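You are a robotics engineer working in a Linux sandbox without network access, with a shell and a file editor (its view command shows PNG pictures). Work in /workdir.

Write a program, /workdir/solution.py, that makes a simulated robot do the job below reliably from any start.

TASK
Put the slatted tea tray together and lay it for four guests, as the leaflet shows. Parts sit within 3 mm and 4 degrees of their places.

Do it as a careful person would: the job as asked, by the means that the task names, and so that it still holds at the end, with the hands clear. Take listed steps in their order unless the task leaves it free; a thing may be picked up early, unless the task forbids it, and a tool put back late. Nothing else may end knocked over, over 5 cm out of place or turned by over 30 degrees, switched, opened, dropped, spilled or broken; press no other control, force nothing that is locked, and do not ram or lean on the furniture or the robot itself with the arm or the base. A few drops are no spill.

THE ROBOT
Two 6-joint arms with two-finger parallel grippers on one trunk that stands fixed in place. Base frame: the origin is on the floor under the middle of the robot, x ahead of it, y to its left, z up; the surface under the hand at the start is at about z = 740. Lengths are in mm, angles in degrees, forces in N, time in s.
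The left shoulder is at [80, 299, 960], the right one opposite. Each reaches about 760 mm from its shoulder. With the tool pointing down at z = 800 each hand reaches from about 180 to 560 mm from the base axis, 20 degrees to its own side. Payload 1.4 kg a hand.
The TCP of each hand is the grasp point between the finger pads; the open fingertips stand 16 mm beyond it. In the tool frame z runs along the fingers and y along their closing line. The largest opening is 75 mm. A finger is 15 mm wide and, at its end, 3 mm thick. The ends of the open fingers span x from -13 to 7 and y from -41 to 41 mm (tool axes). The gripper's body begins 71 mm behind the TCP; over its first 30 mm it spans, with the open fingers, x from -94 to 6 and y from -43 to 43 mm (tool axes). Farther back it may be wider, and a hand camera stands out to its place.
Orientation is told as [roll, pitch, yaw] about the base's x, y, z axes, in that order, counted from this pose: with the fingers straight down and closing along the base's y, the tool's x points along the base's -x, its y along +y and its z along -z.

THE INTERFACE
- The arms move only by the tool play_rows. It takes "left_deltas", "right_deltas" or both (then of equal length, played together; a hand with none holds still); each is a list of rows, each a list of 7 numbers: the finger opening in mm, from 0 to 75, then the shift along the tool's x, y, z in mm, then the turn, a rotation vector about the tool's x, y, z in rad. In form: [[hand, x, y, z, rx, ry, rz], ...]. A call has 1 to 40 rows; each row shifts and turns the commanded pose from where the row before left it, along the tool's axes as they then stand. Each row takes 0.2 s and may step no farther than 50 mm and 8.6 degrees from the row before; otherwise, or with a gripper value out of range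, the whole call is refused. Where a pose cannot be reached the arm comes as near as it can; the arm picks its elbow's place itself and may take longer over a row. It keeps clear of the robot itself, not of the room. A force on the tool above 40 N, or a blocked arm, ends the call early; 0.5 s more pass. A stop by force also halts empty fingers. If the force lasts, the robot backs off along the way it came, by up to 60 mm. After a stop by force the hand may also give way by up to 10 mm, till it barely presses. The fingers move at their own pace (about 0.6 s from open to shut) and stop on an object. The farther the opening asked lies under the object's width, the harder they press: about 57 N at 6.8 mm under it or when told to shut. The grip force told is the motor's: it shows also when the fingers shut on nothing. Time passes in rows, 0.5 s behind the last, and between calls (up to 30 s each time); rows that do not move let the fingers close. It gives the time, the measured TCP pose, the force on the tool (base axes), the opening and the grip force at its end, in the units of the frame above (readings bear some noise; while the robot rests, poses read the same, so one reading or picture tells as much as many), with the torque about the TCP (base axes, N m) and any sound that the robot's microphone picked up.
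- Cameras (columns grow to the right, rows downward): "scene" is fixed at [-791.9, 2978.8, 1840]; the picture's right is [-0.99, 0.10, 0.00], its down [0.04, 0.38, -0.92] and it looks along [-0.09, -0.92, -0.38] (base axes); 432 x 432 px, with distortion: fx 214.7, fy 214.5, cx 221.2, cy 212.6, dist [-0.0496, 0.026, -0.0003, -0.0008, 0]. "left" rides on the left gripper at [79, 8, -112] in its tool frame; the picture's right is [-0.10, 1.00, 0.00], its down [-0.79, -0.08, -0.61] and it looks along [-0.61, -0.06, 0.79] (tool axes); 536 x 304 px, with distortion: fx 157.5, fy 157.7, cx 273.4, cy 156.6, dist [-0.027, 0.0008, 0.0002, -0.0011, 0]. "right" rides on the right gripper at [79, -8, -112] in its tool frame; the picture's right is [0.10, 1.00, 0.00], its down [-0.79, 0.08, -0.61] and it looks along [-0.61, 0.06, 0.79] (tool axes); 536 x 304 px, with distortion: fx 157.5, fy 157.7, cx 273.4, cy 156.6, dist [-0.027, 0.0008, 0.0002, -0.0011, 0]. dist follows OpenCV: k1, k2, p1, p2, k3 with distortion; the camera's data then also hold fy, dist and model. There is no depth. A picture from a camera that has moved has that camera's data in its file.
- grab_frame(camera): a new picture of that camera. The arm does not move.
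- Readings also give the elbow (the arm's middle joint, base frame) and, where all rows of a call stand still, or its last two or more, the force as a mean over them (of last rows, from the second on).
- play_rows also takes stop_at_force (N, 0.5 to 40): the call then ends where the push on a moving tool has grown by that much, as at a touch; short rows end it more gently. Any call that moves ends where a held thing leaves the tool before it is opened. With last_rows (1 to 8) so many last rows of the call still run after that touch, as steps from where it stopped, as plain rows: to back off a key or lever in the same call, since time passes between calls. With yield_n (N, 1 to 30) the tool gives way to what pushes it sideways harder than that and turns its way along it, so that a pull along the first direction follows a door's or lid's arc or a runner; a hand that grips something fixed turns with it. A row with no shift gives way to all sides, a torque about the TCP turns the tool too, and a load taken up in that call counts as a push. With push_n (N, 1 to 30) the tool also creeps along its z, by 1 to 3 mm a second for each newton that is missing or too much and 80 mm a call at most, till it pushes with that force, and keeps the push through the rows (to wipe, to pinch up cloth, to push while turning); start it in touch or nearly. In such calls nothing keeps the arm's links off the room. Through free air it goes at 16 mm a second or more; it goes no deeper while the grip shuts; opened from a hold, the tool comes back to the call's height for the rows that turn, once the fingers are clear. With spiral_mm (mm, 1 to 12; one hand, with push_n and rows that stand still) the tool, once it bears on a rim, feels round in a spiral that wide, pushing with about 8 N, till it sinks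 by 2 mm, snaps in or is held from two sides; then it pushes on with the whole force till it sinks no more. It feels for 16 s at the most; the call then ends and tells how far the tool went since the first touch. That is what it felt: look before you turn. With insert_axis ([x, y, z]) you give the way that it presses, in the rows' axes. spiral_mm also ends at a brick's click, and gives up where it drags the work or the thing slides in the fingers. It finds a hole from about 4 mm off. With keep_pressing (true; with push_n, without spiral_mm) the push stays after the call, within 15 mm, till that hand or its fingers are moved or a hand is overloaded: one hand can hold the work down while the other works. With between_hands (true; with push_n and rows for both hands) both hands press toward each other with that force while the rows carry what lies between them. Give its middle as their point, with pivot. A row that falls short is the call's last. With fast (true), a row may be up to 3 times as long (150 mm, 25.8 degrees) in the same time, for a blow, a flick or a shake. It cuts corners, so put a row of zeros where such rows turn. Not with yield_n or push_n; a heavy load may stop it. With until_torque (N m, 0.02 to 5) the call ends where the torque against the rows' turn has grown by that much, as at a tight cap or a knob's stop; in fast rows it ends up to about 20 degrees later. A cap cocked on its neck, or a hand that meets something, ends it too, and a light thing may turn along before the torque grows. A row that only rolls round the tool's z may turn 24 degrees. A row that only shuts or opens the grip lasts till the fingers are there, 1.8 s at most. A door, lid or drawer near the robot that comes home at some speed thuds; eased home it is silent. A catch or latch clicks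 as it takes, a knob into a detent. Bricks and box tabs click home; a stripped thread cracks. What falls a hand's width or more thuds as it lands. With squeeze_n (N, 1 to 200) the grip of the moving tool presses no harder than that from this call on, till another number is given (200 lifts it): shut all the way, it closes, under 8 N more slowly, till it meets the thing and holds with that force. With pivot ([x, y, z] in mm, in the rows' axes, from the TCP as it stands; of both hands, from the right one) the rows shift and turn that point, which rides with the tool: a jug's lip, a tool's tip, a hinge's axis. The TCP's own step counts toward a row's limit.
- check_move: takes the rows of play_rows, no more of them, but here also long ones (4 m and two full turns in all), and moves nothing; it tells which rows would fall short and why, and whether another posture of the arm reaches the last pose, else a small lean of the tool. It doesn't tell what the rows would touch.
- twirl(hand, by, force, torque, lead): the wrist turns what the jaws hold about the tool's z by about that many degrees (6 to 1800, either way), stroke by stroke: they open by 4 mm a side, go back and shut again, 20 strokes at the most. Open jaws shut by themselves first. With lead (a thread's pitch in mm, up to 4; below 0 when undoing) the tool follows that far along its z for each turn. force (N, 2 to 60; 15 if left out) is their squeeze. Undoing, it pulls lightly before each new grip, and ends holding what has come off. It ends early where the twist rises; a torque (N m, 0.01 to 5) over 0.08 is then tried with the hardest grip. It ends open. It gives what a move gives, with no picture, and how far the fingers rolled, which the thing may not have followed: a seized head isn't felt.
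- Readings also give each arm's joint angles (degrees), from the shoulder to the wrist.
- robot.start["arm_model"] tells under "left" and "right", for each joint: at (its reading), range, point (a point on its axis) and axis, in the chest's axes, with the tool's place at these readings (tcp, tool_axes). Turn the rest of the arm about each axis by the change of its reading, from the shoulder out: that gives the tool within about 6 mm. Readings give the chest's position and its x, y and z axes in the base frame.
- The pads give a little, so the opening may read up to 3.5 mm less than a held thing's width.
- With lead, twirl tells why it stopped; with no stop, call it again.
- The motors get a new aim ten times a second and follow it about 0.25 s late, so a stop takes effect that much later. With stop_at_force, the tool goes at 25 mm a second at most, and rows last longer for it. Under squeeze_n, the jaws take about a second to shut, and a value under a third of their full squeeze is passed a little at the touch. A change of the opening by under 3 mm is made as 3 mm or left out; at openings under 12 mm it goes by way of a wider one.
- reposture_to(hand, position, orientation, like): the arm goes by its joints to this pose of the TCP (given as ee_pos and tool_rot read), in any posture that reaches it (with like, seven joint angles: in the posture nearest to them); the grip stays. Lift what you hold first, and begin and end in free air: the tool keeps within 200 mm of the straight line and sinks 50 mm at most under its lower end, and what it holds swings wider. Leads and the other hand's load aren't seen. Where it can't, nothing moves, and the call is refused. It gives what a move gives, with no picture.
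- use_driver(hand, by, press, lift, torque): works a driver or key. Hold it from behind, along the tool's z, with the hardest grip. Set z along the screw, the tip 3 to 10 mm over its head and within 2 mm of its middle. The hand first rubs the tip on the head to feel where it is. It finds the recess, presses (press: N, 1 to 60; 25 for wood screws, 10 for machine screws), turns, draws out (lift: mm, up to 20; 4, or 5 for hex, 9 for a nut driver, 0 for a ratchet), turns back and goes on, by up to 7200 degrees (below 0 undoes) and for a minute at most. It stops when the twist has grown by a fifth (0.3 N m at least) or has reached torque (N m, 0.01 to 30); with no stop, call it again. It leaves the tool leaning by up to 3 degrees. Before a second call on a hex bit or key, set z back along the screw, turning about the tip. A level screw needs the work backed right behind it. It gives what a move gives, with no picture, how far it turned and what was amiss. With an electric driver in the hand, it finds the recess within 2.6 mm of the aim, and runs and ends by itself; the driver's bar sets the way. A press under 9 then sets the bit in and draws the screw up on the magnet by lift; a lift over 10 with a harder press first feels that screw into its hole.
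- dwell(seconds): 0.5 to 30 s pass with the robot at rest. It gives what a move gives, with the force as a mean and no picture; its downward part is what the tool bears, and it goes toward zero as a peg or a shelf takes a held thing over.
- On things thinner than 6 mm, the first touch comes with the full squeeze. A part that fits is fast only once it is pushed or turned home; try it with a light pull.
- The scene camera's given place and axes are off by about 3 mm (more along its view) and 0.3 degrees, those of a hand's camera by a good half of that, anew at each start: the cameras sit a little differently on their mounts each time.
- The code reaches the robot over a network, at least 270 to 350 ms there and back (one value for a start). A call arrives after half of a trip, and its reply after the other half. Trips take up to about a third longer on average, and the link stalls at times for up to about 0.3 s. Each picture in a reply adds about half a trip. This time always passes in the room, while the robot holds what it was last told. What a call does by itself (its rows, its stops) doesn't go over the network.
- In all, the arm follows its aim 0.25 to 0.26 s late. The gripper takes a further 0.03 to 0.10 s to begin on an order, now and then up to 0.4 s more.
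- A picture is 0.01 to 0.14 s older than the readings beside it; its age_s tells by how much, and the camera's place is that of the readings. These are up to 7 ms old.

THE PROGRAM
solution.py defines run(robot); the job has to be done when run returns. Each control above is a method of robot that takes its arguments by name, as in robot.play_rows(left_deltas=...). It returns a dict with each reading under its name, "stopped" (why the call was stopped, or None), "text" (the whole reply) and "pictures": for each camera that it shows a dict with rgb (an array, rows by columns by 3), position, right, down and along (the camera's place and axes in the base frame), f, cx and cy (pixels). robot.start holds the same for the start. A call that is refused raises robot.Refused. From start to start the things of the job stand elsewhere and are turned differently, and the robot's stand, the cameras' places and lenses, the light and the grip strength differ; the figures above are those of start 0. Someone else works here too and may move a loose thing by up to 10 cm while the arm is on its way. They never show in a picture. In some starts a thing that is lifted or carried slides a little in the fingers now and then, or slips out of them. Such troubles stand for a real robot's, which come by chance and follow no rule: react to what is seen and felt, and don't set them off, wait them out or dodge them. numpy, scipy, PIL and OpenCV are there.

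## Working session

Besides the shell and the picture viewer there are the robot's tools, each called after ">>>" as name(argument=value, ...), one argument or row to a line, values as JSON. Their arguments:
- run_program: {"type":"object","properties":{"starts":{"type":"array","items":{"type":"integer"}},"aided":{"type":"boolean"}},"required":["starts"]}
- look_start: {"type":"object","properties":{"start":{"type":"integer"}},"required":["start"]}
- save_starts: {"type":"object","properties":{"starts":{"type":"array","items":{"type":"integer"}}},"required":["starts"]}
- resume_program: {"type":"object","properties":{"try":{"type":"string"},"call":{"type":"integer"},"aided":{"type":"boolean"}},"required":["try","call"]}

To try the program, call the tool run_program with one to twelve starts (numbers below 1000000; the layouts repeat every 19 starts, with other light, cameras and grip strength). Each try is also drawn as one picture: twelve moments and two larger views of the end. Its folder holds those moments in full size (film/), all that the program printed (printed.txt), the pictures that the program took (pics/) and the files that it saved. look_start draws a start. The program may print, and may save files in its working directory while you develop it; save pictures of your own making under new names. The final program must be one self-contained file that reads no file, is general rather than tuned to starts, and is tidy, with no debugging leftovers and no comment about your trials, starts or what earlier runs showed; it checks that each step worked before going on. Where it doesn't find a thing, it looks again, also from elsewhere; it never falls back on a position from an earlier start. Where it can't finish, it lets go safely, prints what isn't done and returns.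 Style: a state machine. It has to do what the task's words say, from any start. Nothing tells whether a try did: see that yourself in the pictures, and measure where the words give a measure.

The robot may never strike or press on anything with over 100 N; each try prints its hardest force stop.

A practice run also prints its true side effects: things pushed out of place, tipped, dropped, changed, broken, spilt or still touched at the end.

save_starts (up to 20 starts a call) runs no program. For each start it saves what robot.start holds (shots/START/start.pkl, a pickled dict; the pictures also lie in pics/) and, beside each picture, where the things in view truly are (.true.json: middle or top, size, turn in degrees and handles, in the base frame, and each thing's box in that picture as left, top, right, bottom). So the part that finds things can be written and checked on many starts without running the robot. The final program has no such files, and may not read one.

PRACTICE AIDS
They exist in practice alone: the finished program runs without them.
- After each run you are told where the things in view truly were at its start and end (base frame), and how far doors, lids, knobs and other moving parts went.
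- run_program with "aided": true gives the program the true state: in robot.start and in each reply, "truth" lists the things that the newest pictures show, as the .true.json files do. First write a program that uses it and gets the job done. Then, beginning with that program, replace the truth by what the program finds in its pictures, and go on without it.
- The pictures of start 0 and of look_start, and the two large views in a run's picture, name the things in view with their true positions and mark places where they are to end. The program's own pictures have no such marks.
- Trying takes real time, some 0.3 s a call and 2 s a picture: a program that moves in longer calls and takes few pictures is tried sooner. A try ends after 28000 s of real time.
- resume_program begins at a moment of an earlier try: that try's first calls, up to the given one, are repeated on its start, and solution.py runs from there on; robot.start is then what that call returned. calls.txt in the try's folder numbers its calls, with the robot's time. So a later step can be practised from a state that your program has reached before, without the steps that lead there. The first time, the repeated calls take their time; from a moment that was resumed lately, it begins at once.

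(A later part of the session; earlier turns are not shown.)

```bash
cd /workdir; cat src/e_world.py
```

```text
# ------------------------------------------------------------------------------------------------------------- world

SEATED = np.array([0, 0, 0.2, 0.15, 0.15, 0])
LOOSE = np.array([6, 6, 2.5, 4, 4, 6.0])
SCALE_DOUBT = 0.008
LEAFLET_HEIGHT, LEAFLET_SLOPE = 270.0, 2.0
MAP_CORNER, MAP_SIZE, CELL, GRID = np.array([0.0, -1100.0]), np.array([1100, 2200]), 10, 2


def cells_under(points, size):
    return tuple(np.moveaxis(((points[..., :2] - MAP_CORNER) / size).astype(int).clip(0, MAP_SIZE // size - 1), -1, 0))


def relief(parts):
    """A fine map of how high the table and these parts on it stand."""
    heights = np.full(MAP_SIZE // GRID, TABLE, np.float32)
    for part in parts:
        if not isinstance(part.parent, Hand):
            points = apply(part.pose, part.shape.skin if lean(part.pose) < 30 else part.shape.surface)
            np.maximum.at(heights, cells_under(points, GRID), points[:, 2])
    return heights


def fallen_poses(shape, eye, rays, cut, heights):
    """Poses of any lean in which a shape rests on the relief and fills the outline given by some rays from the eye.
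    Beyond the rays that are marked as cut, the shape may go on."""
    rng, ahead = np.random.default_rng(0), unit(rays.mean(0))
    across = Rotation.from_rotvec(np.outer(np.arange(16) * np.pi / 8, ahead)).apply(unit(np.cross(ahead, (1, 0, 0))))
    extents = rays @ across.T / (rays @ ahead)[:, None]
    extent, open_ended = extents.max(0), cut[extents.argmax(0)]
    touching = np.vstack([shape.extremes, shape.surface[:100]])

    def settle(R):
        middles = np.tile(eye + ahead * (TABLE + 30 - eye[2]) / ahead[2], (len(R), 1))
        for _ in range(6):
            T = pose(middles - R @ shape.middle, R)
            sight, points = apply(T, shape.visible_extremes(R[:, 2])) - eye, apply(T, touching)
            miss = extent - (sight @ across.T / (sight @ ahead)[..., None]).max(1)
            miss = np.where(open_ended, np.maximum(miss, 0.1 * miss), miss) * length(middles - eye)[:, None]
            gap = (points[..., 2] - heights[cells_under(points, GRID)]).min(1)
            middles = middles + miss @ across / 8 - 0.8 * gap[:, None] * ahead / ahead[2]
        return T, (miss ** 2).mean(1) + 0.1 * gap ** 2

    R = Rotation.random(2000, rng).as_matrix()
    if shape.most_lean < 90:
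        R = turn(2, rng.uniform(0, 360, 500)) @ turn(0, rng.uniform(0, shape.most_lean, 500)) @ turn(2, rng.uniform(0, 360, 500))
    R = R[(lean(R) <= shape.most_lean) & (np.abs(R[:, 2, 1]) < (0.8 if shape.period == 180 else 1))]
    costs, axes = settle(R)[1], [0, 2] if shape.period == 360 else [2]
    for _ in range(12):
        if costs.min() > 60:
            return
        seed = R[costs.argmin()]
        costs[((R * seed).sum(1)[:, axes] > np.cos(np.radians(25 if shape.period != 180 else 12))).all(1)] = np.inf
        T, near = settle(Rotation.from_rotvec(rng.normal(0, 0.1, (60, 3))).as_matrix() @ seed)
        yield T[near.argmin()]


def carry_over(T):
    """Turns a small motion of a frame into that of a frame which sits at T in it."""
    back = T[:3, :3].T
    return np.block([[back, -np.radians(back @ np.cross(np.eye(3), T[:3, 3]))], [np.zeros((3, 3)), back]])


class Part:
    """A part lies on the table (no parent), sits on another part, or is in a hand."""

    def __init__(self, shape, slot):
        self.shape, self.slot = shape, slot
        self.parent, self.local = None, None
        self.hits = self.misses = 0
        self.in_view = self.covered = False

    @property
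    def pose(self):
        return self.local if self.parent is None else self.parent.pose @ self.local

    @property
    def middle(self):
        return apply(self.pose, self.shape.middle[None])[0]

    @property
    def resting(self):
        """The pose, upright unless the part clearly leans."""
        return upright(self.pose) if lean(self.pose) < 6 else self.pose

    @property
    def stands_on_table(self):
        return self.parent is None and abs(self.local[2, 3] - TABLE) < 2 and lean(self.local) < 2

    @property
    def lost(self):
        return self.local is None or self.misses > 0


class World:
    """A Kalman filter over the arms' errors and the parts' poses, and a map of where the table is bare."""

    def __init__(self, hands):
        n = len(ARM_ERRORS)
        self.hands = hands
        for i, hand in enumerate(hands):
            hand.slot, hand.parent = slice(n * i, n * i + n), None
        shapes = [shape for shape in SHAPES for _ in range(shape.count)]
        self.parts = [Part(shape, slice(2 * n + 6 * i, 2 * n + 6 * i + 6)) for i, shape in enumerate(shapes)]
        self.covariance = np.diag(np.r_[ARM_ERRORS, ARM_ERRORS, np.zeros(6 * len(shapes))] ** 2)
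        self.frame = self.parts[0]
        cells = (np.moveaxis(np.indices(MAP_SIZE // CELL), 0, -1) + 0.5) * CELL + MAP_CORNER
        self.cells = np.dstack([cells, np.full(cells.shape[:2], TABLE)])
        self.bare, self.white = np.zeros((2, *cells.shape[:2]), int)
        self.occupied = np.zeros(cells.shape[:2], bool)

    def of(self, shape):
        return [part for part in self.parts if part.shape is shape]

    def known(self):
        return [part for part in self.parts if part.local is not None]

    def load_on(self, base):
        """The lid or sieve that sits on a vessel, if there is one."""
        return next((part for part in self.known() if part.parent is base and not part.lost), None)

    # ---- the filter

    def motion(self, thing):
        """How a part or a hand moves, in its own axes, per unit of the filter's state."""
        J = np.zeros((6, len(self.covariance)))
        if isinstance(thing, Hand):
            J[:, thing.slot] = thing.sensitivity()
        elif thing is not None:
            J = carry_over(thing.local) @ self.motion(thing.parent)
            J[:, thing.slot] += np.eye(6)
        return J

    def relative_motion(self, parts, hand):
        back, own = inverse(hand.pose), self.motion(hand)
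        return np.vstack([self.motion(part) - carry_over(back @ part.pose) @ own for part in parts])

    def blur(self, part, spread):
        """Add doubt to a part's pose: in its own axes or, while it is held, in those of the tool."""
        A = carry_over(part.local if isinstance(part.parent, Hand) else np.eye(4)) * spread
        self.covariance[part.slot, part.slot] += A @ A.T

    def forget(self, part, axes, spread):
        rows = np.arange(part.slot.start, part.slot.stop)[axes]
        self.covariance[rows, :] = self.covariance[:, rows] = 0
        self.covariance[rows, rows] = np.square(spread)

    def attach(self, part, parent):
        """Let a part move with another parent from now on."""
        local = part.pose if parent is None else inverse(parent.pose) @ part.pose
        change = np.eye(len(self.covariance))
        change[part.slot] = self.motion(part) - carry_over(local) @ self.motion(parent)
        self.covariance = change @ self.covariance @ change.T
        part.parent, part.local = parent, local

    def seat(self, part, height):
        """Take it that a part stands upright at this height over its parent."""
        part.local = flat(*part.local[:2, 3], height, heading(part.local))
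        self.forget(part, [2, 3, 4], SEATED[2:5])

    def drop(self, part):
        """Take it that a part has fallen, and lies somewhere under where it was."""
        part.parent, part.local, part.misses = None, flat(*part.pose[:2, 3], TABLE, heading(part.pose)), 1
        self.forget(part, np.arange(6), SEATED + (15, 15, 0, 0, 0, 10))

    def age(self, hand):
        """An arm's wandering error fades and renews itself as the arm moves."""
        if hand.travelled:
            kept, rows = np.exp(-0.03 - hand.travelled / 40), np.arange(hand.slot.start, hand.slot.stop)[WANDER]
            self.covariance[rows, :] *= kept
            self.covariance[:, rows] *= kept
            self.covariance[rows, rows] += (1 - kept ** 2) * ARM_ERRORS[WANDER] ** 2
            hand.errors[WANDER] *= kept
            hand.travelled = 0.0

    def absorb(self, hand, pairs):
        """Update the filter by sightings of parts."""
        parts, n = [part for part, _ in pairs], 6 * len(pairs)
        information, pull = np.zeros((n, n)), np.zeros(n)
        for i, (part, s) in enumerate(pairs):
            ray, own = np.r_[s.eye, 0, 0, 0], slice(6 * i, 6 * i + 6)
            bias = np.diag(np.r_[[length(s.eye) / 900] * 3, [min(1.0, 20 / max(part.shape.half))] * 3] ** 2)
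            damping = np.linalg.inv(np.eye(6) + s.information @ (bias + np.outer(ray, ray) * SCALE_DOUBT ** 2))
            information[own, own], pull[own] = damping @ s.information, damping @ s.pull
        x = np.zeros(len(self.covariance))
        for _ in range(3):
            A, back = self.relative_motion(parts, hand), inverse(hand.camera)
            miss = np.concatenate([difference(s.seen, back @ part.pose) for part, s in pairs])
            gain = self.covariance @ A.T @ np.linalg.inv(np.eye(n) + information @ A @ self.covariance @ A.T)
            step = gain @ (pull + information @ (A @ x - miss)) - x
            x += step
            for other in self.hands:
                other.errors += step[other.slot]
            for part in self.known():
                part.local = part.local @ nudge(step[part.slot])
        self.covariance -= gain @ information @ A @ self.covariance
        self.covariance = (self.covariance + self.covariance.T) / 2

    # ---- looking

    def look(self, hand, shot=None, fallen=None):
        """Take a picture, follow the known parts in it, and search it for the lost ones, of which one kind may have fallen over."""
        picture = hand.picture(shot)
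        self.age(hand)
        for part in self.known():
            part.in_view = False
            self.blur(part, (0.3, 0.1, 0.3, 0.25, 0.5, 0.25) if part.parent is hand else (0.04, 0.04, 0, 0, 0, 0.03))
        self.track(hand, picture)
        self.merge_twins()
        for shapes in ((SLAT, PAN, FRAME), (TEAPOT, PITCHER, SIEVE, CUP, LID)):
            self.search(hand, picture, shapes, fallen)
        self.map_table(hand, picture)
        return picture

    def scene(self, hand, but=()):
        back = inverse(hand.camera)
        return [(part.shape, back @ part.pose) for part in self.known() if part not in but and not part.lost]

    def fit(self, hand, picture, parts, extra=0.0):
        A, back = self.relative_motion(parts, hand), inverse(hand.camera)
        covariance = A @ self.covariance @ A.T + np.diag(np.resize(SEATED * 2 + 0.25 + extra, len(A)) ** 2)
        return align(picture, [(part.shape, back @ part.pose) for part in parts], covariance, self.scene(hand, parts))

    def track(self, hand, picture):
        back = inverse(hand.camera)
        middles = {part: (back @ part.pose)[:3, 3] for part in self.known() if not part.covered}
        parts = [part for part, at in middles.items() if length(at) < 330 + 5 * max(part.shape.half) and length(at) < 750
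                 and at[2] > 0.3 * length(at) - max(part.shape.half)]
        if not parts:
            return
        pairs = list(zip(parts, self.fit(hand, picture, parts)))
        good = [(part, s) for part, s in pairs if s.good and (not part.lost or s.share > 0.3)]
        if good:
            self.absorb(hand, good)
        for part, s in pairs:
            if (part, s) not in good and s.amount > 10 and s.share > 0.25:
                spread = LOOSE * (1, 1, 0, 0, 0, 1) if part.stands_on_table else LOOSE
                wide, = self.fit(hand, picture, [part], spread)
                if wide.good and wide.support > 0.5 and wide.agreement > 0.75 and (wide.share > 0.45 or part.parent is hand):
                    self.blur(part, spread)
                    self.absorb(hand, [(part, wide)])
                    good.append((part, wide))
                elif s.agreement > 0.7 and not part.lost:
                    self.absorb(hand, [(part, s)])
                    good.append((part, s))
                elif s.share > 0.4 and s.amount > 14 and part.parent is not hand and s.eye[2] > 0.3 * length(s.eye):
                    part.misses += 1
            if part.parent is hand and part not in dict(good):
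                good += self.find_in_hand(hand, picture, part)
        for part, s in good:
            part.hits, part.misses, part.in_view, part.sighting = part.hits + 1, 0, True, s

    def merge_twins(self):
        """Where two parts have come to follow the same thing, give up the one that has been seen less."""
        for a, b in permutations(self.parts, 2):
            if a.shape is b.shape and not a.lost and b.local is not None and b.parent is None:
                if length(a.middle - b.middle) < 9 and (a.parent or a.hits >= b.hits):
                    b.local, b.in_view = None, False

    def compare(self, hand, picture, part, options, spread=LOOSE / 2):
        """Sightings of a part at some poses in the tool's axes, and a score for each."""
        others, covariance = self.scene(hand, [part]), np.diag(spread) ** 2
        tries = [align(picture, [(part.shape, inverse(hand.mount) @ option)], covariance, others)[0] for option in options]
        return tries, np.array([s.good * (s.agreement + 0.3 * s.support) * s.amount / (s.amount + 3) for s in tries])

    def find_in_hand(self, hand, picture, part, options=None):
        """Try other poses for a held part: by default, those after a slide in the fingers and a swing between them."""
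        if options is None:
            down = -hand.pose[2, :3]
            options = [pose(slide * down) @ pose((0, 0, 8), turn(1, swing)) @ flat(0, 0, -8) @ part.local
                       for slide in np.arange(0, 0.7 * part.shape.height + 1, 8) for swing in range(-45, 46, 15)]
        tries, scores = self.compare(hand, picture, part, options, LOOSE / 1.5)
        s = tries[scores.argmax()]
        if scores.max() < 0.8:
            return []
        part.local = hand.mount @ s.seen
        self.blur(part, LOOSE)
        self.absorb(hand, [(part, s)])
        return [(part, s)]

    def check_heading(self, hand, picture, part):
        """From close by, make sure of which way a lip or a spout points."""
        if part.shape.period == 360 and part.in_view and part.shape.opens_to(part.sighting.eye):
            turns = flat(0, 0, 0, np.arange(0, 360, 15))
            tries, scores = self.compare(hand, picture, part, inverse(hand.pose) @ part.pose @ turns, (0.7, 0.7, 0.7, 0.7, 0.7, 6))
            if scores.max() > max(1.02, scores[[-1, 0, 1]].max() + 0.06):
                part.local = part.local @ turns[scores.argmax()]
                self.forget(part, [5], 10)
                self.absorb(hand, [(part, tries[scores.argmax()])])

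    def expected(self, hand, picture):
        """For each colour, the pixels that the parts which are not lost account for."""
        masks = {colour: np.zeros_like(picture.blind) for colour in picture.colours}
        for shape, seen in self.scene(hand):
            solid = np.vstack([shape.extremes, shape.surface[:300]])
            for colour, mask in masks.items():
                if colour in (COLOUR[shape.contrast], "wood") or shape is SLAT:
                    picture.paint(mask, apply(seen, solid), int(shape is not SLAT or colour in ("yellow", "wood")))
        return {colour: cv2.dilate(mask, np.ones((7, 7), np.uint8)) > 0 for colour, mask in masks.items()}

    def upright_guesses(self, hand, picture, shape, patch):
        """Poses at which a shape might make a patch; an oblong's y axis points away from the robot."""
        camera = hand.camera
        rays = picture.rays(cv2.convexHull(cv2.findNonZero(patch))[:, 0]) @ camera[:3, :3].T
        for level in self.levels(shape, camera[:3, 3], rays.mean(0)) if rays[:, 2].max() < -0.2 else ():
            ground = camera[:3, 3] + rays * (level + shape.waist - camera[2, 3]) / rays[:, 2:]
            (x, y), sides, angle = cv2.minAreaRect(ground[:, :2].astype(np.float32))
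            short, long = np.array(sorted(sides)) / 2 / sorted(shape.half)
            if not (0.45 < long < 2.6 and 0.5 < short < 2.0) or length(np.array([x, y]) - camera[:2, 3]) > 620:
                continue
            if shape.period == 180:
                yaws = [(angle + 90 * ((sides[0] > sides[1]) != (shape.half[0] > shape.half[1]))) % 180 - 180]
            else:
                yaws = np.arange(0, 360, 30) if shape.period else [0.0]
                depth = cv2.distanceTransform(np.pad(patch, 1), cv2.DIST_L2, 5)[1:-1, 1:-1]
                ray = camera[:3, :3] @ picture.rays(np.argwhere(depth > 0.8 * depth.max()).mean(0)[None, ::-1])[0]
                x, y, _ = camera[:3, 3] + ray * (level + shape.waist - camera[2, 3]) / ray[2]
            yield from (flat(x, y, level, yaw) for yaw in yaws)

    def fallen_guesses(self, hand, picture, shape, patches, unsure):
        """Poses of any lean for the patches that lie well in view; a slat may show on both sides of something."""
        camera, size = hand.camera, max(*shape.half, shape.height / 2)
        heights, unsure = relief(part for part in self.known() if not part.lost), cv2.dilate(unsure, np.ones((7, 7)))
        unsure[:3], unsure[-3:], unsure[:, :3], unsure[:, -3:] = 1, 1, 1, 1
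        pairs = combinations(sorted(patches, key=np.sum)[-4:], 2) if shape is SLAT else ()
        for patch in patches + [a | b for a, b in pairs]:
            pixels = cv2.convexHull(cv2.findNonZero(patch))[:, 0]
            rays = picture.rays(pixels) @ camera[:3, :3].T
            span = length(rays[:, None] - rays).max() * (TABLE + 20 - camera[2, 3]) / rays[:, 2].mean()
            if rays[:, 2].mean() < -0.6 and 0.7 * size < span < 3.2 * size:
                yield from fallen_poses(shape, camera[:3, 3], rays, picture.lookup(unsure, pixels) > 0, heights)

    def levels(self, shape, eye, ray):
        """The heights at which a part seen along this ray may stand."""
        if shape is not FRAME and self.frame.local is not None:
            spot = apply(inverse(self.frame.pose), (eye + ray * (TABLE + FRAME.height + shape.waist - eye[2]) / ray[2])[None])[0]
            if (np.abs(spot[:2]) < np.array(FRAME.half) + 10).all():
                return TABLE, TABLE + FRAME.floor + 1, TABLE + FRAME.ledge_top, TABLE + FRAME.height
        return TABLE,

    def candidates(self, hand, picture, shape, expected, fallen):
        """Sightings of a shape in the patches of its colour that no known part accounts for, each with a score and with
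        its level if it stands upright."""
        unsure = (expected[COLOUR[shape.contrast]] | (picture.blind > 0)).astype(np.uint8)
        mask = (picture.colours[COLOUR[shape.contrast]] & (unsure == 0)).astype(np.uint8)
        patches = list(pieces(cv2.morphologyEx(cv2.morphologyEx(mask, cv2.MORPH_CLOSE, np.ones((2, 2))), cv2.MORPH_OPEN, np.ones((3, 3)))))
        guesses = [(guess, guess[2, 3]) for patch in patches for guess in self.upright_guesses(hand, picture, shape, patch)]
        for base in self.known() if shape in (SIEVE, LID) else ():
            if base.in_view and isinstance(base.shape, shape.covers):
                guess = raised(base.pose, base.shape.height - shape.plug)
                guesses.append((guess, guess[2, 3]))
        if fallen:
            guesses += [(guess, None) for guess in self.fallen_guesses(hand, picture, shape, patches, unsure)]
        back, others, own = inverse(hand.camera), self.scene(hand), self.motion(hand)
        for guess, level in guesses:
            A = carry_over(inverse(hand.pose) @ guess) @ own
            doubt = np.sqrt(np.diag(A @ self.covariance @ A.T)).clip(0, 15)
            spread = np.r_[9, 9, doubt[2] + 0.5, doubt[3:5] + 0.3, 4 if shape.period == 180 else 12] if level else (3, 3, 3, 6, 6, 6)
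            s, = align(picture, [(shape, back @ guess)], np.diag(spread) ** 2, others)
            if s.good and s.share > 0.55 and s.agreement > 0.72 and s.inside > 0.55 and s.outside < 0.35:
                yield s.agreement + 0.1 * s.share + 0.07 * bool(level), s, level

    def search(self, hand, picture, shapes, fallen=None):
        shapes = [shape for shape in shapes if any(part.lost and part.parent is not hand for part in self.of(shape))]
        if not shapes:
            return
        expected, pairs = self.expected(hand, picture), []
        found = [candidate for shape in shapes for candidate in self.candidates(hand, picture, shape, expected, shape is fallen)]
        for _, s, level in sorted(found, key=lambda candidate: -candidate[0]):
            at = hand.camera @ s.fitted
            gaps = {part: length(part.middle - apply(at, s.shape.middle[None])[0]) for part in self.known()}
            free = [part for part in self.of(s.shape) if part.lost and part.parent is not hand]
            rivals = [part for part, gap in gaps.items() if gap < (12 if s.shape is SLAT else 27) and not part.lost
                      and (part.shape is s.shape or part.shape.period != 180)]
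            if not free or rivals or any(s.overlaps(other) for _, other in pairs):
                continue
            part = min(free, key=lambda p: gaps.get(p, 150))
            part.parent, part.local = None, flat(*at[:2, 3], level, heading(at)) if level else at
            spread = SEATED + (60, 60, 0, 0, 0, 15) if level == TABLE else LOOSE * (10, 10, 2, 1, 1, 2) if level else [20] * 6
            self.forget(part, np.arange(6), spread)
            part.hits, part.misses, part.in_view, part.sighting = 1, 0, True, s
            pairs.append((part, s))
        if pairs:
            self.absorb(hand, pairs)

    def map_table(self, hand, picture):
        """Count, for each cell of the table, how often it showed bare wood or something white and unknown."""
        for part in self.known():
            if part.in_view and part.hits > 1 and part.parent is None:
                self.occupied[cells_under(apply(part.pose, part.shape.skin[::9]), CELL)] = True
        if sum(part.in_view for part in self.known()) < 3:
            return
        Q = apply(inverse(hand.camera), self.cells.reshape(-1, 3))
        pixels = picture.project(Q)
        clear = picture.shows(Q) & (length(Q) < min(800, 3.3 * (hand.camera[2, 3] - TABLE)))
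        clear &= ~picture.lookup(self.expected(hand, picture)["wood"], pixels)
        wood = cv2.erode(cv2.medianBlur(picture.colours["wood"].astype(np.uint8), 5), np.ones((3, 3))) > 0
        self.bare += (clear & picture.lookup(wood, pixels)).reshape(self.bare.shape)
        self.white += (clear & picture.lookup(picture.pale, pixels)).reshape(self.bare.shape)

    def leaflet(self):
        """How high the leaflet may stand over each cell: it is white, stands behind the frame and leans back."""
        spots = apply(inverse(self.frame.pose), self.cells) if self.frame.local is not None else 0 * self.cells
        white = (spots[..., 1] > 200) & (self.white > self.bare) & (cv2.dilate(self.occupied.astype(np.uint8), np.ones((3, 3))) == 0)
        for operation, size in ((cv2.MORPH_OPEN, 3), (cv2.MORPH_CLOSE, 7), (cv2.MORPH_OPEN, 9)):
            white = cv2.morphologyEx(white.astype(np.uint8), operation, np.ones((size, size)))
        near = (white > 0) & (np.abs(spots[..., 0]) < 350)
        if not near.any():
            return white * np.float32(LEAFLET_HEIGHT)
        depths = [spots @ turn(2, angle)[:, 1] for angle in range(-30, 31, 2)]
        depth = max((depth - depth[near].min() for depth in depths), key=lambda depth: np.exp(-depth[near] / 20).sum())
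        rise = np.where(depth > -15, LEAFLET_SLOPE * (depth + 18), np.inf)
        return (cv2.dilate(white, np.ones((3, 3))) * np.minimum(rise, LEAFLET_HEIGHT)).astype(np.float32)

    def work_area(self):
        """The cells of bare table among the places where parts have been seen."""
        hull = np.zeros(self.bare.shape, np.uint8)
        cv2.fillConvexPoly(hull, cv2.convexHull(np.argwhere(self.occupied)[:, ::-1].astype(np.int32)), 1)
        bare = cv2.morphologyEx(((self.bare > self.white) | self.occupied).astype(np.uint8), cv2.MORPH_CLOSE, np.ones((3, 3)))
        return (cv2.dilate(hull, np.ones((11, 11))) & bare) > 0
```

```bash
cd /workdir; cat src/f_planner.py
```

```text
# ----------------------------------------------------------------------------------------------------------- planner

FINGERTIP = 16.0
TILTS = (-30, -20, -10, 0, 10, 20, 30, 38, 45, 50, 54, 58, 61)
ALL_ROUND = np.arange(0, 360, 15)
STAGING_COST = 30.0
TRUNK = ((160, 400, 885), (120, 380, 1030))
GUARDED = np.array([(x, y, -71.0) for x in (-94, 6) for y in (-43, 43)] + [(6.5, y, FINGERTIP) for y in (-41, 41)])
GUARD_FRONT = np.array([177] * 4 + [165] * 2)


class Grips:
    """A family of ways to hold a shape, as tool poses in its axes; those of one kind differ only by its symmetry.

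    The pads touch the shape at the height `contact`, `depth` above the fingertips. Lifted by `entry` they are clear of it.
    With a skew (twist, roll, shift) the hand comes in at another pose, and the part gives way as the fingers close.
    """

    def __init__(self, shape, width, opening, contact, depth, squeeze, headings, offsets=(0,), skews=((0, 0, 0),),
                 tilts=TILTS, cost=0.0):
        self.width, self.opening, self.release, self.squeeze = width, opening, width + (2 if shape is SLAT else 9), squeeze
        self.entry, self.least_cost = shape.height - contact + depth + 7, cost
        yaw, tilt, offset, skew = (grid.ravel() for grid in np.meshgrid(headings, tilts, offsets, range(len(skews))))
        twist, roll, shift = np.array(skews, float)[skew].T
        dip = np.maximum(0, depth * np.cos(np.radians(tilt)) + 5.5 * np.abs(np.sin(np.radians(tilt))) - depth)
        spot = flat(0, 0, contact + dip, yaw) @ flat(offset, 0, 0)
        tool = pose(R=turn(1, -tilt) @ DOWN) @ flat(0, 0, depth - FINGERTIP)
        held, approach = spot @ tool, spot @ flat(0, shift, 0, twist) @ pose(R=turn(0, roll)) @ tool
        closed, wide = (np.vstack([Gripper(sign).cloud(gap) for sign in (-1, 1)]) for gap in (width + 9, opening))
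        tips = apply(approach, wide[wide[:, 2] > 10])[..., 2].min(1)
        approach = raised(approach, np.where(roll != 0, 0.3 - tips, 0))

        def clear(T, cloud, lifts):
            points = np.vstack([apply(raised(T, lift), cloud) for lift in lifts])
            return shape.distance(points[points[:, 2] < shape.height + 3]).min(initial=9) > 2

        fits = np.array([clear(a, closed, (0, 12, 24)) and clear(b, wide, (0, 12, 24)) for a, b in zip(held, approach)])
        self.held, self.approach = held[fits], approach[fits]
        self.cost = (cost + 0.35 * np.abs(tilt) + 0.008 * tilt ** 2 + 0.2 * np.abs(offset) + 0.2 * np.maximum(offset, 0)
                     + 0.5 * np.abs(twist) + 0.3 * np.abs(shift))[fits]
        kinds = np.c_[yaw % (shape.period or 1), tilt, offset][fits]
        _, self.samples, self.kind = np.unique(kinds, axis=0, return_index=True, return_inverse=True)

    def best_of_kind(self, costs):
        best = np.full(len(self.samples), np.inf)
        np.minimum.at(best, self.kind, costs)
        return best[self.kind]


class Pinches:
    """Ways to hold a part that has fallen over: from all round some lines through it, each the y axis of a pose."""
    least_cost = 50.0

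    def __init__(self, shape, width, opening, squeeze, lines):
        self.width, self.opening, self.release, self.squeeze = width, opening, opening, squeeze
        self.entry = 50
        tilt, depth = (grid.ravel() for grid in np.meshgrid(np.arange(0, 360, 12), (4, 9)))
        held = (lines[:, None] @ pose(R=turn(1, tilt)) @ flat(0, 0, depth - FINGERTIP)).reshape(-1, 4, 4)
        cloud = Gripper(1).cloud(width + 12)
        fits = shape.distance(apply(held, cloud[cloud[:, 2] > -80])).min(1) > 2
        self.held = self.approach = held[fits]
        self.cost = (self.least_cost + 0.6 * np.maximum(0, 140 - lean(held)) + np.tile(9 - depth, len(lines)))[fits]


def either_way(*angles):
    return sorted({(base + sign * angle) % 360 for base in (0, 180) for sign in (-1, 1) for angle in angles})


# The first family of each shape is the one to set it in its place with; the others only fetch it from an awkward spot.
GRIPS = {
    PAN: [Grips(PAN, 6, 30, 17, 8, 45, (0, 180), (-16, 0))],
    SLAT: [Grips(SLAT, 30, 46, 10, 6, 40, (90, 270), (-60, -30, 0, 25, 50)),
           Grips(SLAT, 30, 46, 10, 6, 40, (90, 270), (-45, 0, 45), [(0, r, s * r) for r in (-10, 10) for s in (0, -0.45)],
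                 (-20, 0, 20), 25),
           Grips(SLAT, 30, 62, 10, 6, 40, (90, 270), (-62, -30, 0), [(t, 0, 0) for t in (-30, -15, 15, 30)], TILTS[3:11], 20)],
    TEAPOT: [Grips(TEAPOT, 57, 75, 20, 10, 25, either_way(0, 15, 30, 40, 48, 55, 62)),
             Grips(TEAPOT, 42, 58, 52, 7, 30, ALL_ROUND, tilts=TILTS[3:], cost=15),
             Grips(TEAPOT, 7.5, 36, 36, 12, 45, (0, 180), (-46,), [(t, 0, 0) for t in (-20, -10, 0, 10, 20)], TILTS[3:], 20)],
    PITCHER: [Grips(PITCHER, 56, 75, 22, 10, 25, either_way(0, 15, 30, 45, 60)),
              Grips(PITCHER, 50, 70, 54, 8, 30, either_way(0, 15, 30, 45, 60), tilts=TILTS[7:], cost=10)],
    SIEVE: [Grips(SIEVE, 58, 75, 24.5, 8, 15, ALL_ROUND)],
    LID: [Grips(LID, 12, 34, 23.5, 6, 18, ALL_ROUND)],
    CUP: [Grips(CUP, 47.5, 75, 30.5, 11, 16, ALL_ROUND),
          Grips(CUP, 47.5, 75, 30.5, 7, 16, ALL_ROUND, tilts=TILTS[8:], cost=10)]}
UPWARDS = pose(R=turn(0, np.array([90, -90])))
PINCHES = {
    PAN: [],
    SLAT: [Pinches(SLAT, 12, 34, 40, np.vstack([flat(x, y, 6) @ UPWARDS for x in (-9, 9) for y in (-25, 0, 25)]))],
    TEAPOT: [Pinches(TEAPOT, 57, 75, 25, np.vstack([flat(0, 0, 20, ALL_ROUND), flat(0, 0, 28.5, ALL_ROUND[::3]) @ UPWARDS[0]]))],
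    PITCHER: [Pinches(PITCHER, 56, 75, 25, flat(0, 0, 22, ALL_ROUND))],
    SIEVE: [Pinches(SIEVE, 57, 75, 15, flat(0, 0, 21, ALL_ROUND)), Pinches(SIEVE, 36, 56, 15, flat(0, 0, 7, ALL_ROUND))],
    LID: [Pinches(LID, 42, 64, 15, flat(0, 0, 9, ALL_ROUND)), Pinches(LID, 31, 56, 15, flat(0, 0, 3, ALL_ROUND))],
    CUP: [Pinches(CUP, 47, 75, 16, flat(0, 0, 29, ALL_ROUND)), Pinches(CUP, 43, 70, 16, flat(0, 0, 17, ALL_ROUND))]}


def sole(shape):
    """A sparse grid over the shape's footprint."""
    return np.unique(((shape.skin / 8).round() * 8).clip(shape.skin.min(0), shape.skin.max(0)) * (1, 1, 0), axis=0)


def symmetries(shape):
    return flat(0, 0, 0, np.arange(0, 360, shape.period or 10))


def grown(heights, margin):
    return cv2.dilate(heights, cv2.getStructuringElement(cv2.MORPH_ELLIPSE, (2 * margin // GRID + 1,) * 2))


def trunk_margin(hand, q):
    """How far the gripper stays out of the zone in which the robot guards its trunk."""
    x, y, z = np.moveaxis(apply(hand.forward(q), GUARDED), -1, 0)
    return np.maximum.reduce([x - GUARD_FRONT, np.abs(y) - 420, z - 897]).min(-1)


class Plan(NamedTuple):
    """How to take a part, and the pose to leave it in: its place, a spot on the table, or none that is known yet."""
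    cost: float = np.inf
    hand: Hand = None
    grips: Grips = None
    grip: int = 0
    spot: np.ndarray = None


def cheapest(*plans):
    return min(plans, key=lambda plan: plan.cost)


class Planner:
    """Chooses grips and routes over a height map of the table, from which the part in question is left out."""

    def __init__(self, world, part=None):
        self.world, self.part = world, part
        parts, trunk = relief(other for other in world.known() if part is None or part not in (other, other.parent)), relief(())
        for x, y, z in TRUNK:
            rows, columns = cells_under(np.array([(x, -y), (x, y)]), GRID)
            trunk[:rows[0], columns[0]:columns[1]] = z
        leaflet = cv2.resize(world.leaflet(), parts.shape[::-1], interpolation=cv2.INTER_NEAREST) + TABLE
        self.tops = {margin: np.maximum(leaflet, grown(np.maximum(parts, trunk), margin)) for margin in (0, 4, 10, 20)}
        self.tops["passing"] = np.maximum.reduce([grown(parts, 20) + 18, grown(trunk, 8), leaflet])
        self.tops["tall"] = cv2.dilate(np.maximum(trunk, leaflet), np.ones((31, 31))) + 10

    def depths(self, points, *margins):
        """How deep the points reach under the things on the table, when these are grown by each margin."""
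        cells = cells_under(points, GRID)
        return [(self.tops[margin][cells] - points[..., 2]).max(-1) for margin in margins]

    def reach_costs(self, hand, tools):
        """How near each pose takes the arm to the ends of its joints, or to where the robot guards its trunk."""
        q, margin = hand.joints_for(tools)
        above, upper_margin = hand.joints_for(raised(tools, GRIPS[self.part.shape][0].entry + 15))
        margin = np.minimum.reduce([margin, upper_margin + 1, trunk_margin(hand, q) + 2, trunk_margin(hand, above) + 2])
        stretched = np.maximum(0, 38 - np.minimum(q, above)[..., 2])
        return np.where(margin > 3, 0.6 * np.maximum(0, 25 - margin) + 4 * np.maximum(0, 13 - margin) + 8 * stretched, np.inf)

    def costs(self, hand, tools, opening):
        """What speaks against each tool pose: the arm's limits, and things close to the gripper."""
        costs = self.reach_costs(hand, tools)
        near = np.flatnonzero(costs < np.inf)
        cloud = hand.gripper.cloud(opening)
        tips, body = (apply(tools[near], cloud[which]) for which in (cloud[:, 2] > -12, cloud[:, 2] <= -12))
        if self.part.shape is SLAT and opening < GRIPS[SLAT][0].opening:
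            tips[..., 2] += 10 * (tips[..., 2] > TABLE + 25)
        (touch, close, loose), (hit, beside) = self.depths(tips, 0, 4, 10), self.depths(body, 10, 20)
        costs[near] += np.where((touch > 0) | (hit > -4), np.inf,
                                25 * (close > 0) + 6 * (loose > 0) + 2 * np.maximum(0, hit + 12) + 5 * (beside > -10))
        return costs

    def pick_opening(self, grips):
        in_pocket = self.part.shape is SLAT and TABLE + FRAME.ledge_top - 8 < self.part.pose[2, 3] < TABLE + FRAME.height - 3
        return grips.release + 1 if in_pocket and lean(self.part.pose) < 15 else grips.opening

    def pick_costs(self, hand, grips, at, opening):
        costs = self.costs(hand, at @ grips.approach, opening) + grips.cost
        if isinstance(grips, Pinches):
            costs += 80 * np.abs((at @ grips.held)[:, 2, 1]) + 0.2 * (180 - lean(at @ grips.held))
        elif grips.least_cost:
            swung = apply(at @ grips.approach @ inverse(grips.held), sole(self.part.shape)) * (1, 1, 0) + at[2, 3] * UP
            costs += 40 * (self.depths(swung, 4)[0] > 3)
        return costs

    def place_costs(self, hand, grips, at):
        """For each grip, the cost of the best way to set the part down at a pose with it."""
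        return grips.best_of_kind(self.costs(hand, at @ grips.held, grips.release))

    def picks(self, grips, banned):
        """For each hand, the cost of taking the part with each grip."""
        picks = {hand: self.pick_costs(hand, grips, self.part.resting, self.pick_opening(grips)) for hand in self.world.hands}
        for hand, family, grip in banned:
            picks[hand][grip if family is grips else []] += 60
        return picks

    def plan(self, target, banned=(), direct=True):
        leaning = lean(self.part.pose)
        best = self.plan_upright(target, banned, direct) if leaning < 45 else Plan()
        for grips in PINCHES[self.part.shape] if best.cost == np.inf and leaning > 10 else ():
            best = cheapest(best, *(Plan(costs.min(), hand, grips, costs.argmin()) for hand, costs in self.picks(grips, banned).items()))
        return best

    def plan_upright(self, target, banned, direct):
        families, hands, best = GRIPS[self.part.shape], self.world.hands, Plan()
        main = families[0]
        places = {hand: self.place_costs(hand, main, target) + main.cost + 60 * (lean(main.held) < 149) for hand in hands}
        onward = min((costs + main.cost).min() for costs in places.values())
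        for grips in families:
            if grips.least_cost + STAGING_COST * (grips is not main) > best.cost:
                continue
            picks = self.picks(grips, banned)
            for hand in hands if grips is main and direct else ():
                costs = picks[hand] + places[hand]
                best = cheapest(best, Plan(costs.min(), hand, grips, costs.argmin(), target))
            for hand in hands:
                if picks[hand].min() + STAGING_COST + onward < best.cost:
                    best = cheapest(best, self.staging(hand, grips, picks[hand], places))
        return best

    def free_spots(self):
        """Poses at which the part would stand on bare table, well clear of the others."""
        shape, world = self.part.shape, self.world
        x, y, z = world.cells[::3, ::3][world.work_area()[::3, ::3]].T
        spots = flat(x[:, None], y[:, None], z[:, None], np.arange(0, shape.period or 1, 30)).reshape(-1, 4, 4)
        footprint = apply(spots, sole(shape)[::1 + len(sole(shape)) // 100])
        return spots[(self.depths(footprint, 20)[0] < 1) & world.work_area()[cells_under(footprint, CELL)].all(-1)]

    def staging(self, hand, grips, picks, places):
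        """The best plan that leaves the part on the table, from where some hand can take it on to the target."""
        main, spots, best = GRIPS[self.part.shape][0], self.free_spots(), Plan()
        if not len(spots):
            return best
        rough, onward = np.full((2, len(spots)), np.inf)
        for k in np.argsort(picks)[:6]:
            tools = spots[:, None] @ grips.held[grips.kind == grips.kind[k]][::1 if self.part.shape.period else 3]
            rough = np.minimum(rough, picks[k] + self.reach_costs(hand, tools).min(1))
        for other, costs in places.items():
            costs = costs + main.cost
            for k in np.argsort(costs + 0.01 * np.cos(np.arange(len(costs))))[:6]:
                onward = np.minimum(onward, costs[k] + self.reach_costs(other, spots @ main.held[k]))
        haul = 0.03 * length(spots[:, :2, 3] - self.part.pose[:2, 3])
        rough += onward + haul + STAGING_COST
        for tried, i in enumerate(np.argsort(rough)[:200]):
            if rough[i] >= best.cost or tried > 30 and best.cost < np.inf:
                break
            there = picks + self.place_costs(hand, grips, spots[i])
            rest = min((self.pick_costs(other, main, spots[i], main.opening) + costs).min() for other, costs in places.items())
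            best = cheapest(best, Plan(there.min() + rest + haul[i] + STAGING_COST, hand, grips, there.argmin(), spots[i]))
        return best

    def spot_for(self, hand, opening):
        """A pose on the table for the held part: upright or, where the tool cannot lean so far, as nearly upright as it can be."""
        shape, held, best = self.part.shape, inverse(self.part.local), (np.inf, None)
        spots = self.free_spots()
        if not shape.period == 360:
            spots = (spots[:, None] @ symmetries(shape)[::1 if shape.period else 3]).reshape(-1, 4, 4)
        for left in np.unique(np.maximum(0, 180 - lean(held) - np.array([61, 53, 45, 35]))) if len(spots) else ():
            attitude = nudge(np.r_[0, 0, 0, unit(np.cross(held[:3, 2], -UP)) * left])
            x, y, _ = attitude[:3, :3] @ shape.middle
            poses = spots @ flat(-x, -y, -apply(attitude, shape.extremes)[:, 2].min()) @ attitude
            costs = self.costs(hand, poses @ held, opening) + 2 * left + 0.03 * length(poses[:, :2, 3] - self.part.pose[:2, 3])
            best = min(best, (costs.min(), poses[costs.argmin()]), key=lambda option: option[0])
        return best[1]

    def turn_for(self, hand, target, opening):
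        """The turn of the held part, among those that look alike, with which it is best set down; None if there is none."""
        turns = symmetries(self.part.shape)
        tools = target @ turns @ inverse(self.part.local)
        costs = self.costs(hand, tools, opening) + 0.02 * np.abs(hand.joints_for(tools)[0][:, 5])
        return turns[costs.argmin()] if costs.min() < np.inf else None

    def viewpoint(self, hand, point, height, spin=0.0):
        """The tool pose from which the camera best sees a point from about this height; None if there is none."""
        towards = np.degrees(np.arctan2(*(point - hand.shoulder)[1::-1]))
        tilt, swerve, rise = (grid.ravel() for grid in np.meshgrid(np.arange(-20, 51, 10), (-30, 0, 30), (0, 40, 80)))
        R = turn(2, towards + spin + swerve) @ turn(1, -tilt) @ DOWN
        ray = R @ unit(np.array([-0.3, 0, 1]))
        tools = pose(point + ray * ((height + rise) / ray[:, 2])[:, None] - R @ hand.mount[:3, 3], R)
        clear = self.depths(apply(tools, hand.gripper.cloud(WIDE_OPEN)), 20)[0] < -20
        costs = np.where(clear & (hand.joints_for(tools)[1] > 15), np.abs(tilt) + np.abs(swerve) + 0.5 * rise, np.inf)
        return tools[costs.argmin()] if costs.min() < np.inf else None

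    def route(self, hand, target):
        """Joint readings that lead to a tool pose: up, across as low as is safe, and down."""
        def joints(T):
            return hand.joints_for(T)[0].clip(LOWEST + 2, HIGHEST - 2)

        points = hand.gripper.cloud(hand.opening or hand.width)
        if self.part is not None and self.part.parent is hand:
            points = np.vstack([points, apply(self.part.local, np.vstack([sole(self.part.shape), self.part.shape.extremes]))])
        end, distance, best = joints(target), length(target[:3, 3] - hand.pose[:3, 3]), (np.inf, None)
        share = np.linspace(0, 1, 3 + int(np.abs(end - hand.q).max() / 1.5 + distance / 20))
        direct = hand.pose_at(hand.q + share[:, None] * (end - hand.q))
        inward = unit((hand.shoulder - direct[:, :3, 3]) * (1, 1, 0)) * np.sin(np.pi * share)[:, None] ** 0.7
        for bow, bearing in ((0, 0), (50, 0), (50, 180), (60, 90), (60, 270), (110, 0), (110, 180), (130, 90), (130, 270)):
            if 0.5 * bow >= best[0]:
                break
            base, lift = pose(bow * inward @ turn(2, bearing)) @ direct, np.zeros(len(share))
            for _ in range(5):
                way = joints(raised(base, lift))
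                lacking, near = self.depths(apply(hand.pose_at(way), points), "passing", "tall")
                lacking = np.maximum(lacking, 20.0 * (trunk_margin(hand, way) < 1))
                if lacking.max() < 3:
                    break
                lift = np.maximum(lift, lift + lacking)
                lift = np.minimum(np.maximum.accumulate(lift), np.maximum.accumulate(lift[::-1])[::-1])
            cost = lift.max() + 0.5 * bow + 150 * (near > 0).mean()
            if lacking.max() < 10 and cost < best[0]:
                up, down = (joints(raised(base[i], lift[i] * np.linspace(0, 1, 5))) for i in (0, -1))
                best = cost, np.vstack([up[1:], way, down[::-1]])
        if best[1] is None:
            raise Trouble("there is no clear way")
        return best[1]
```

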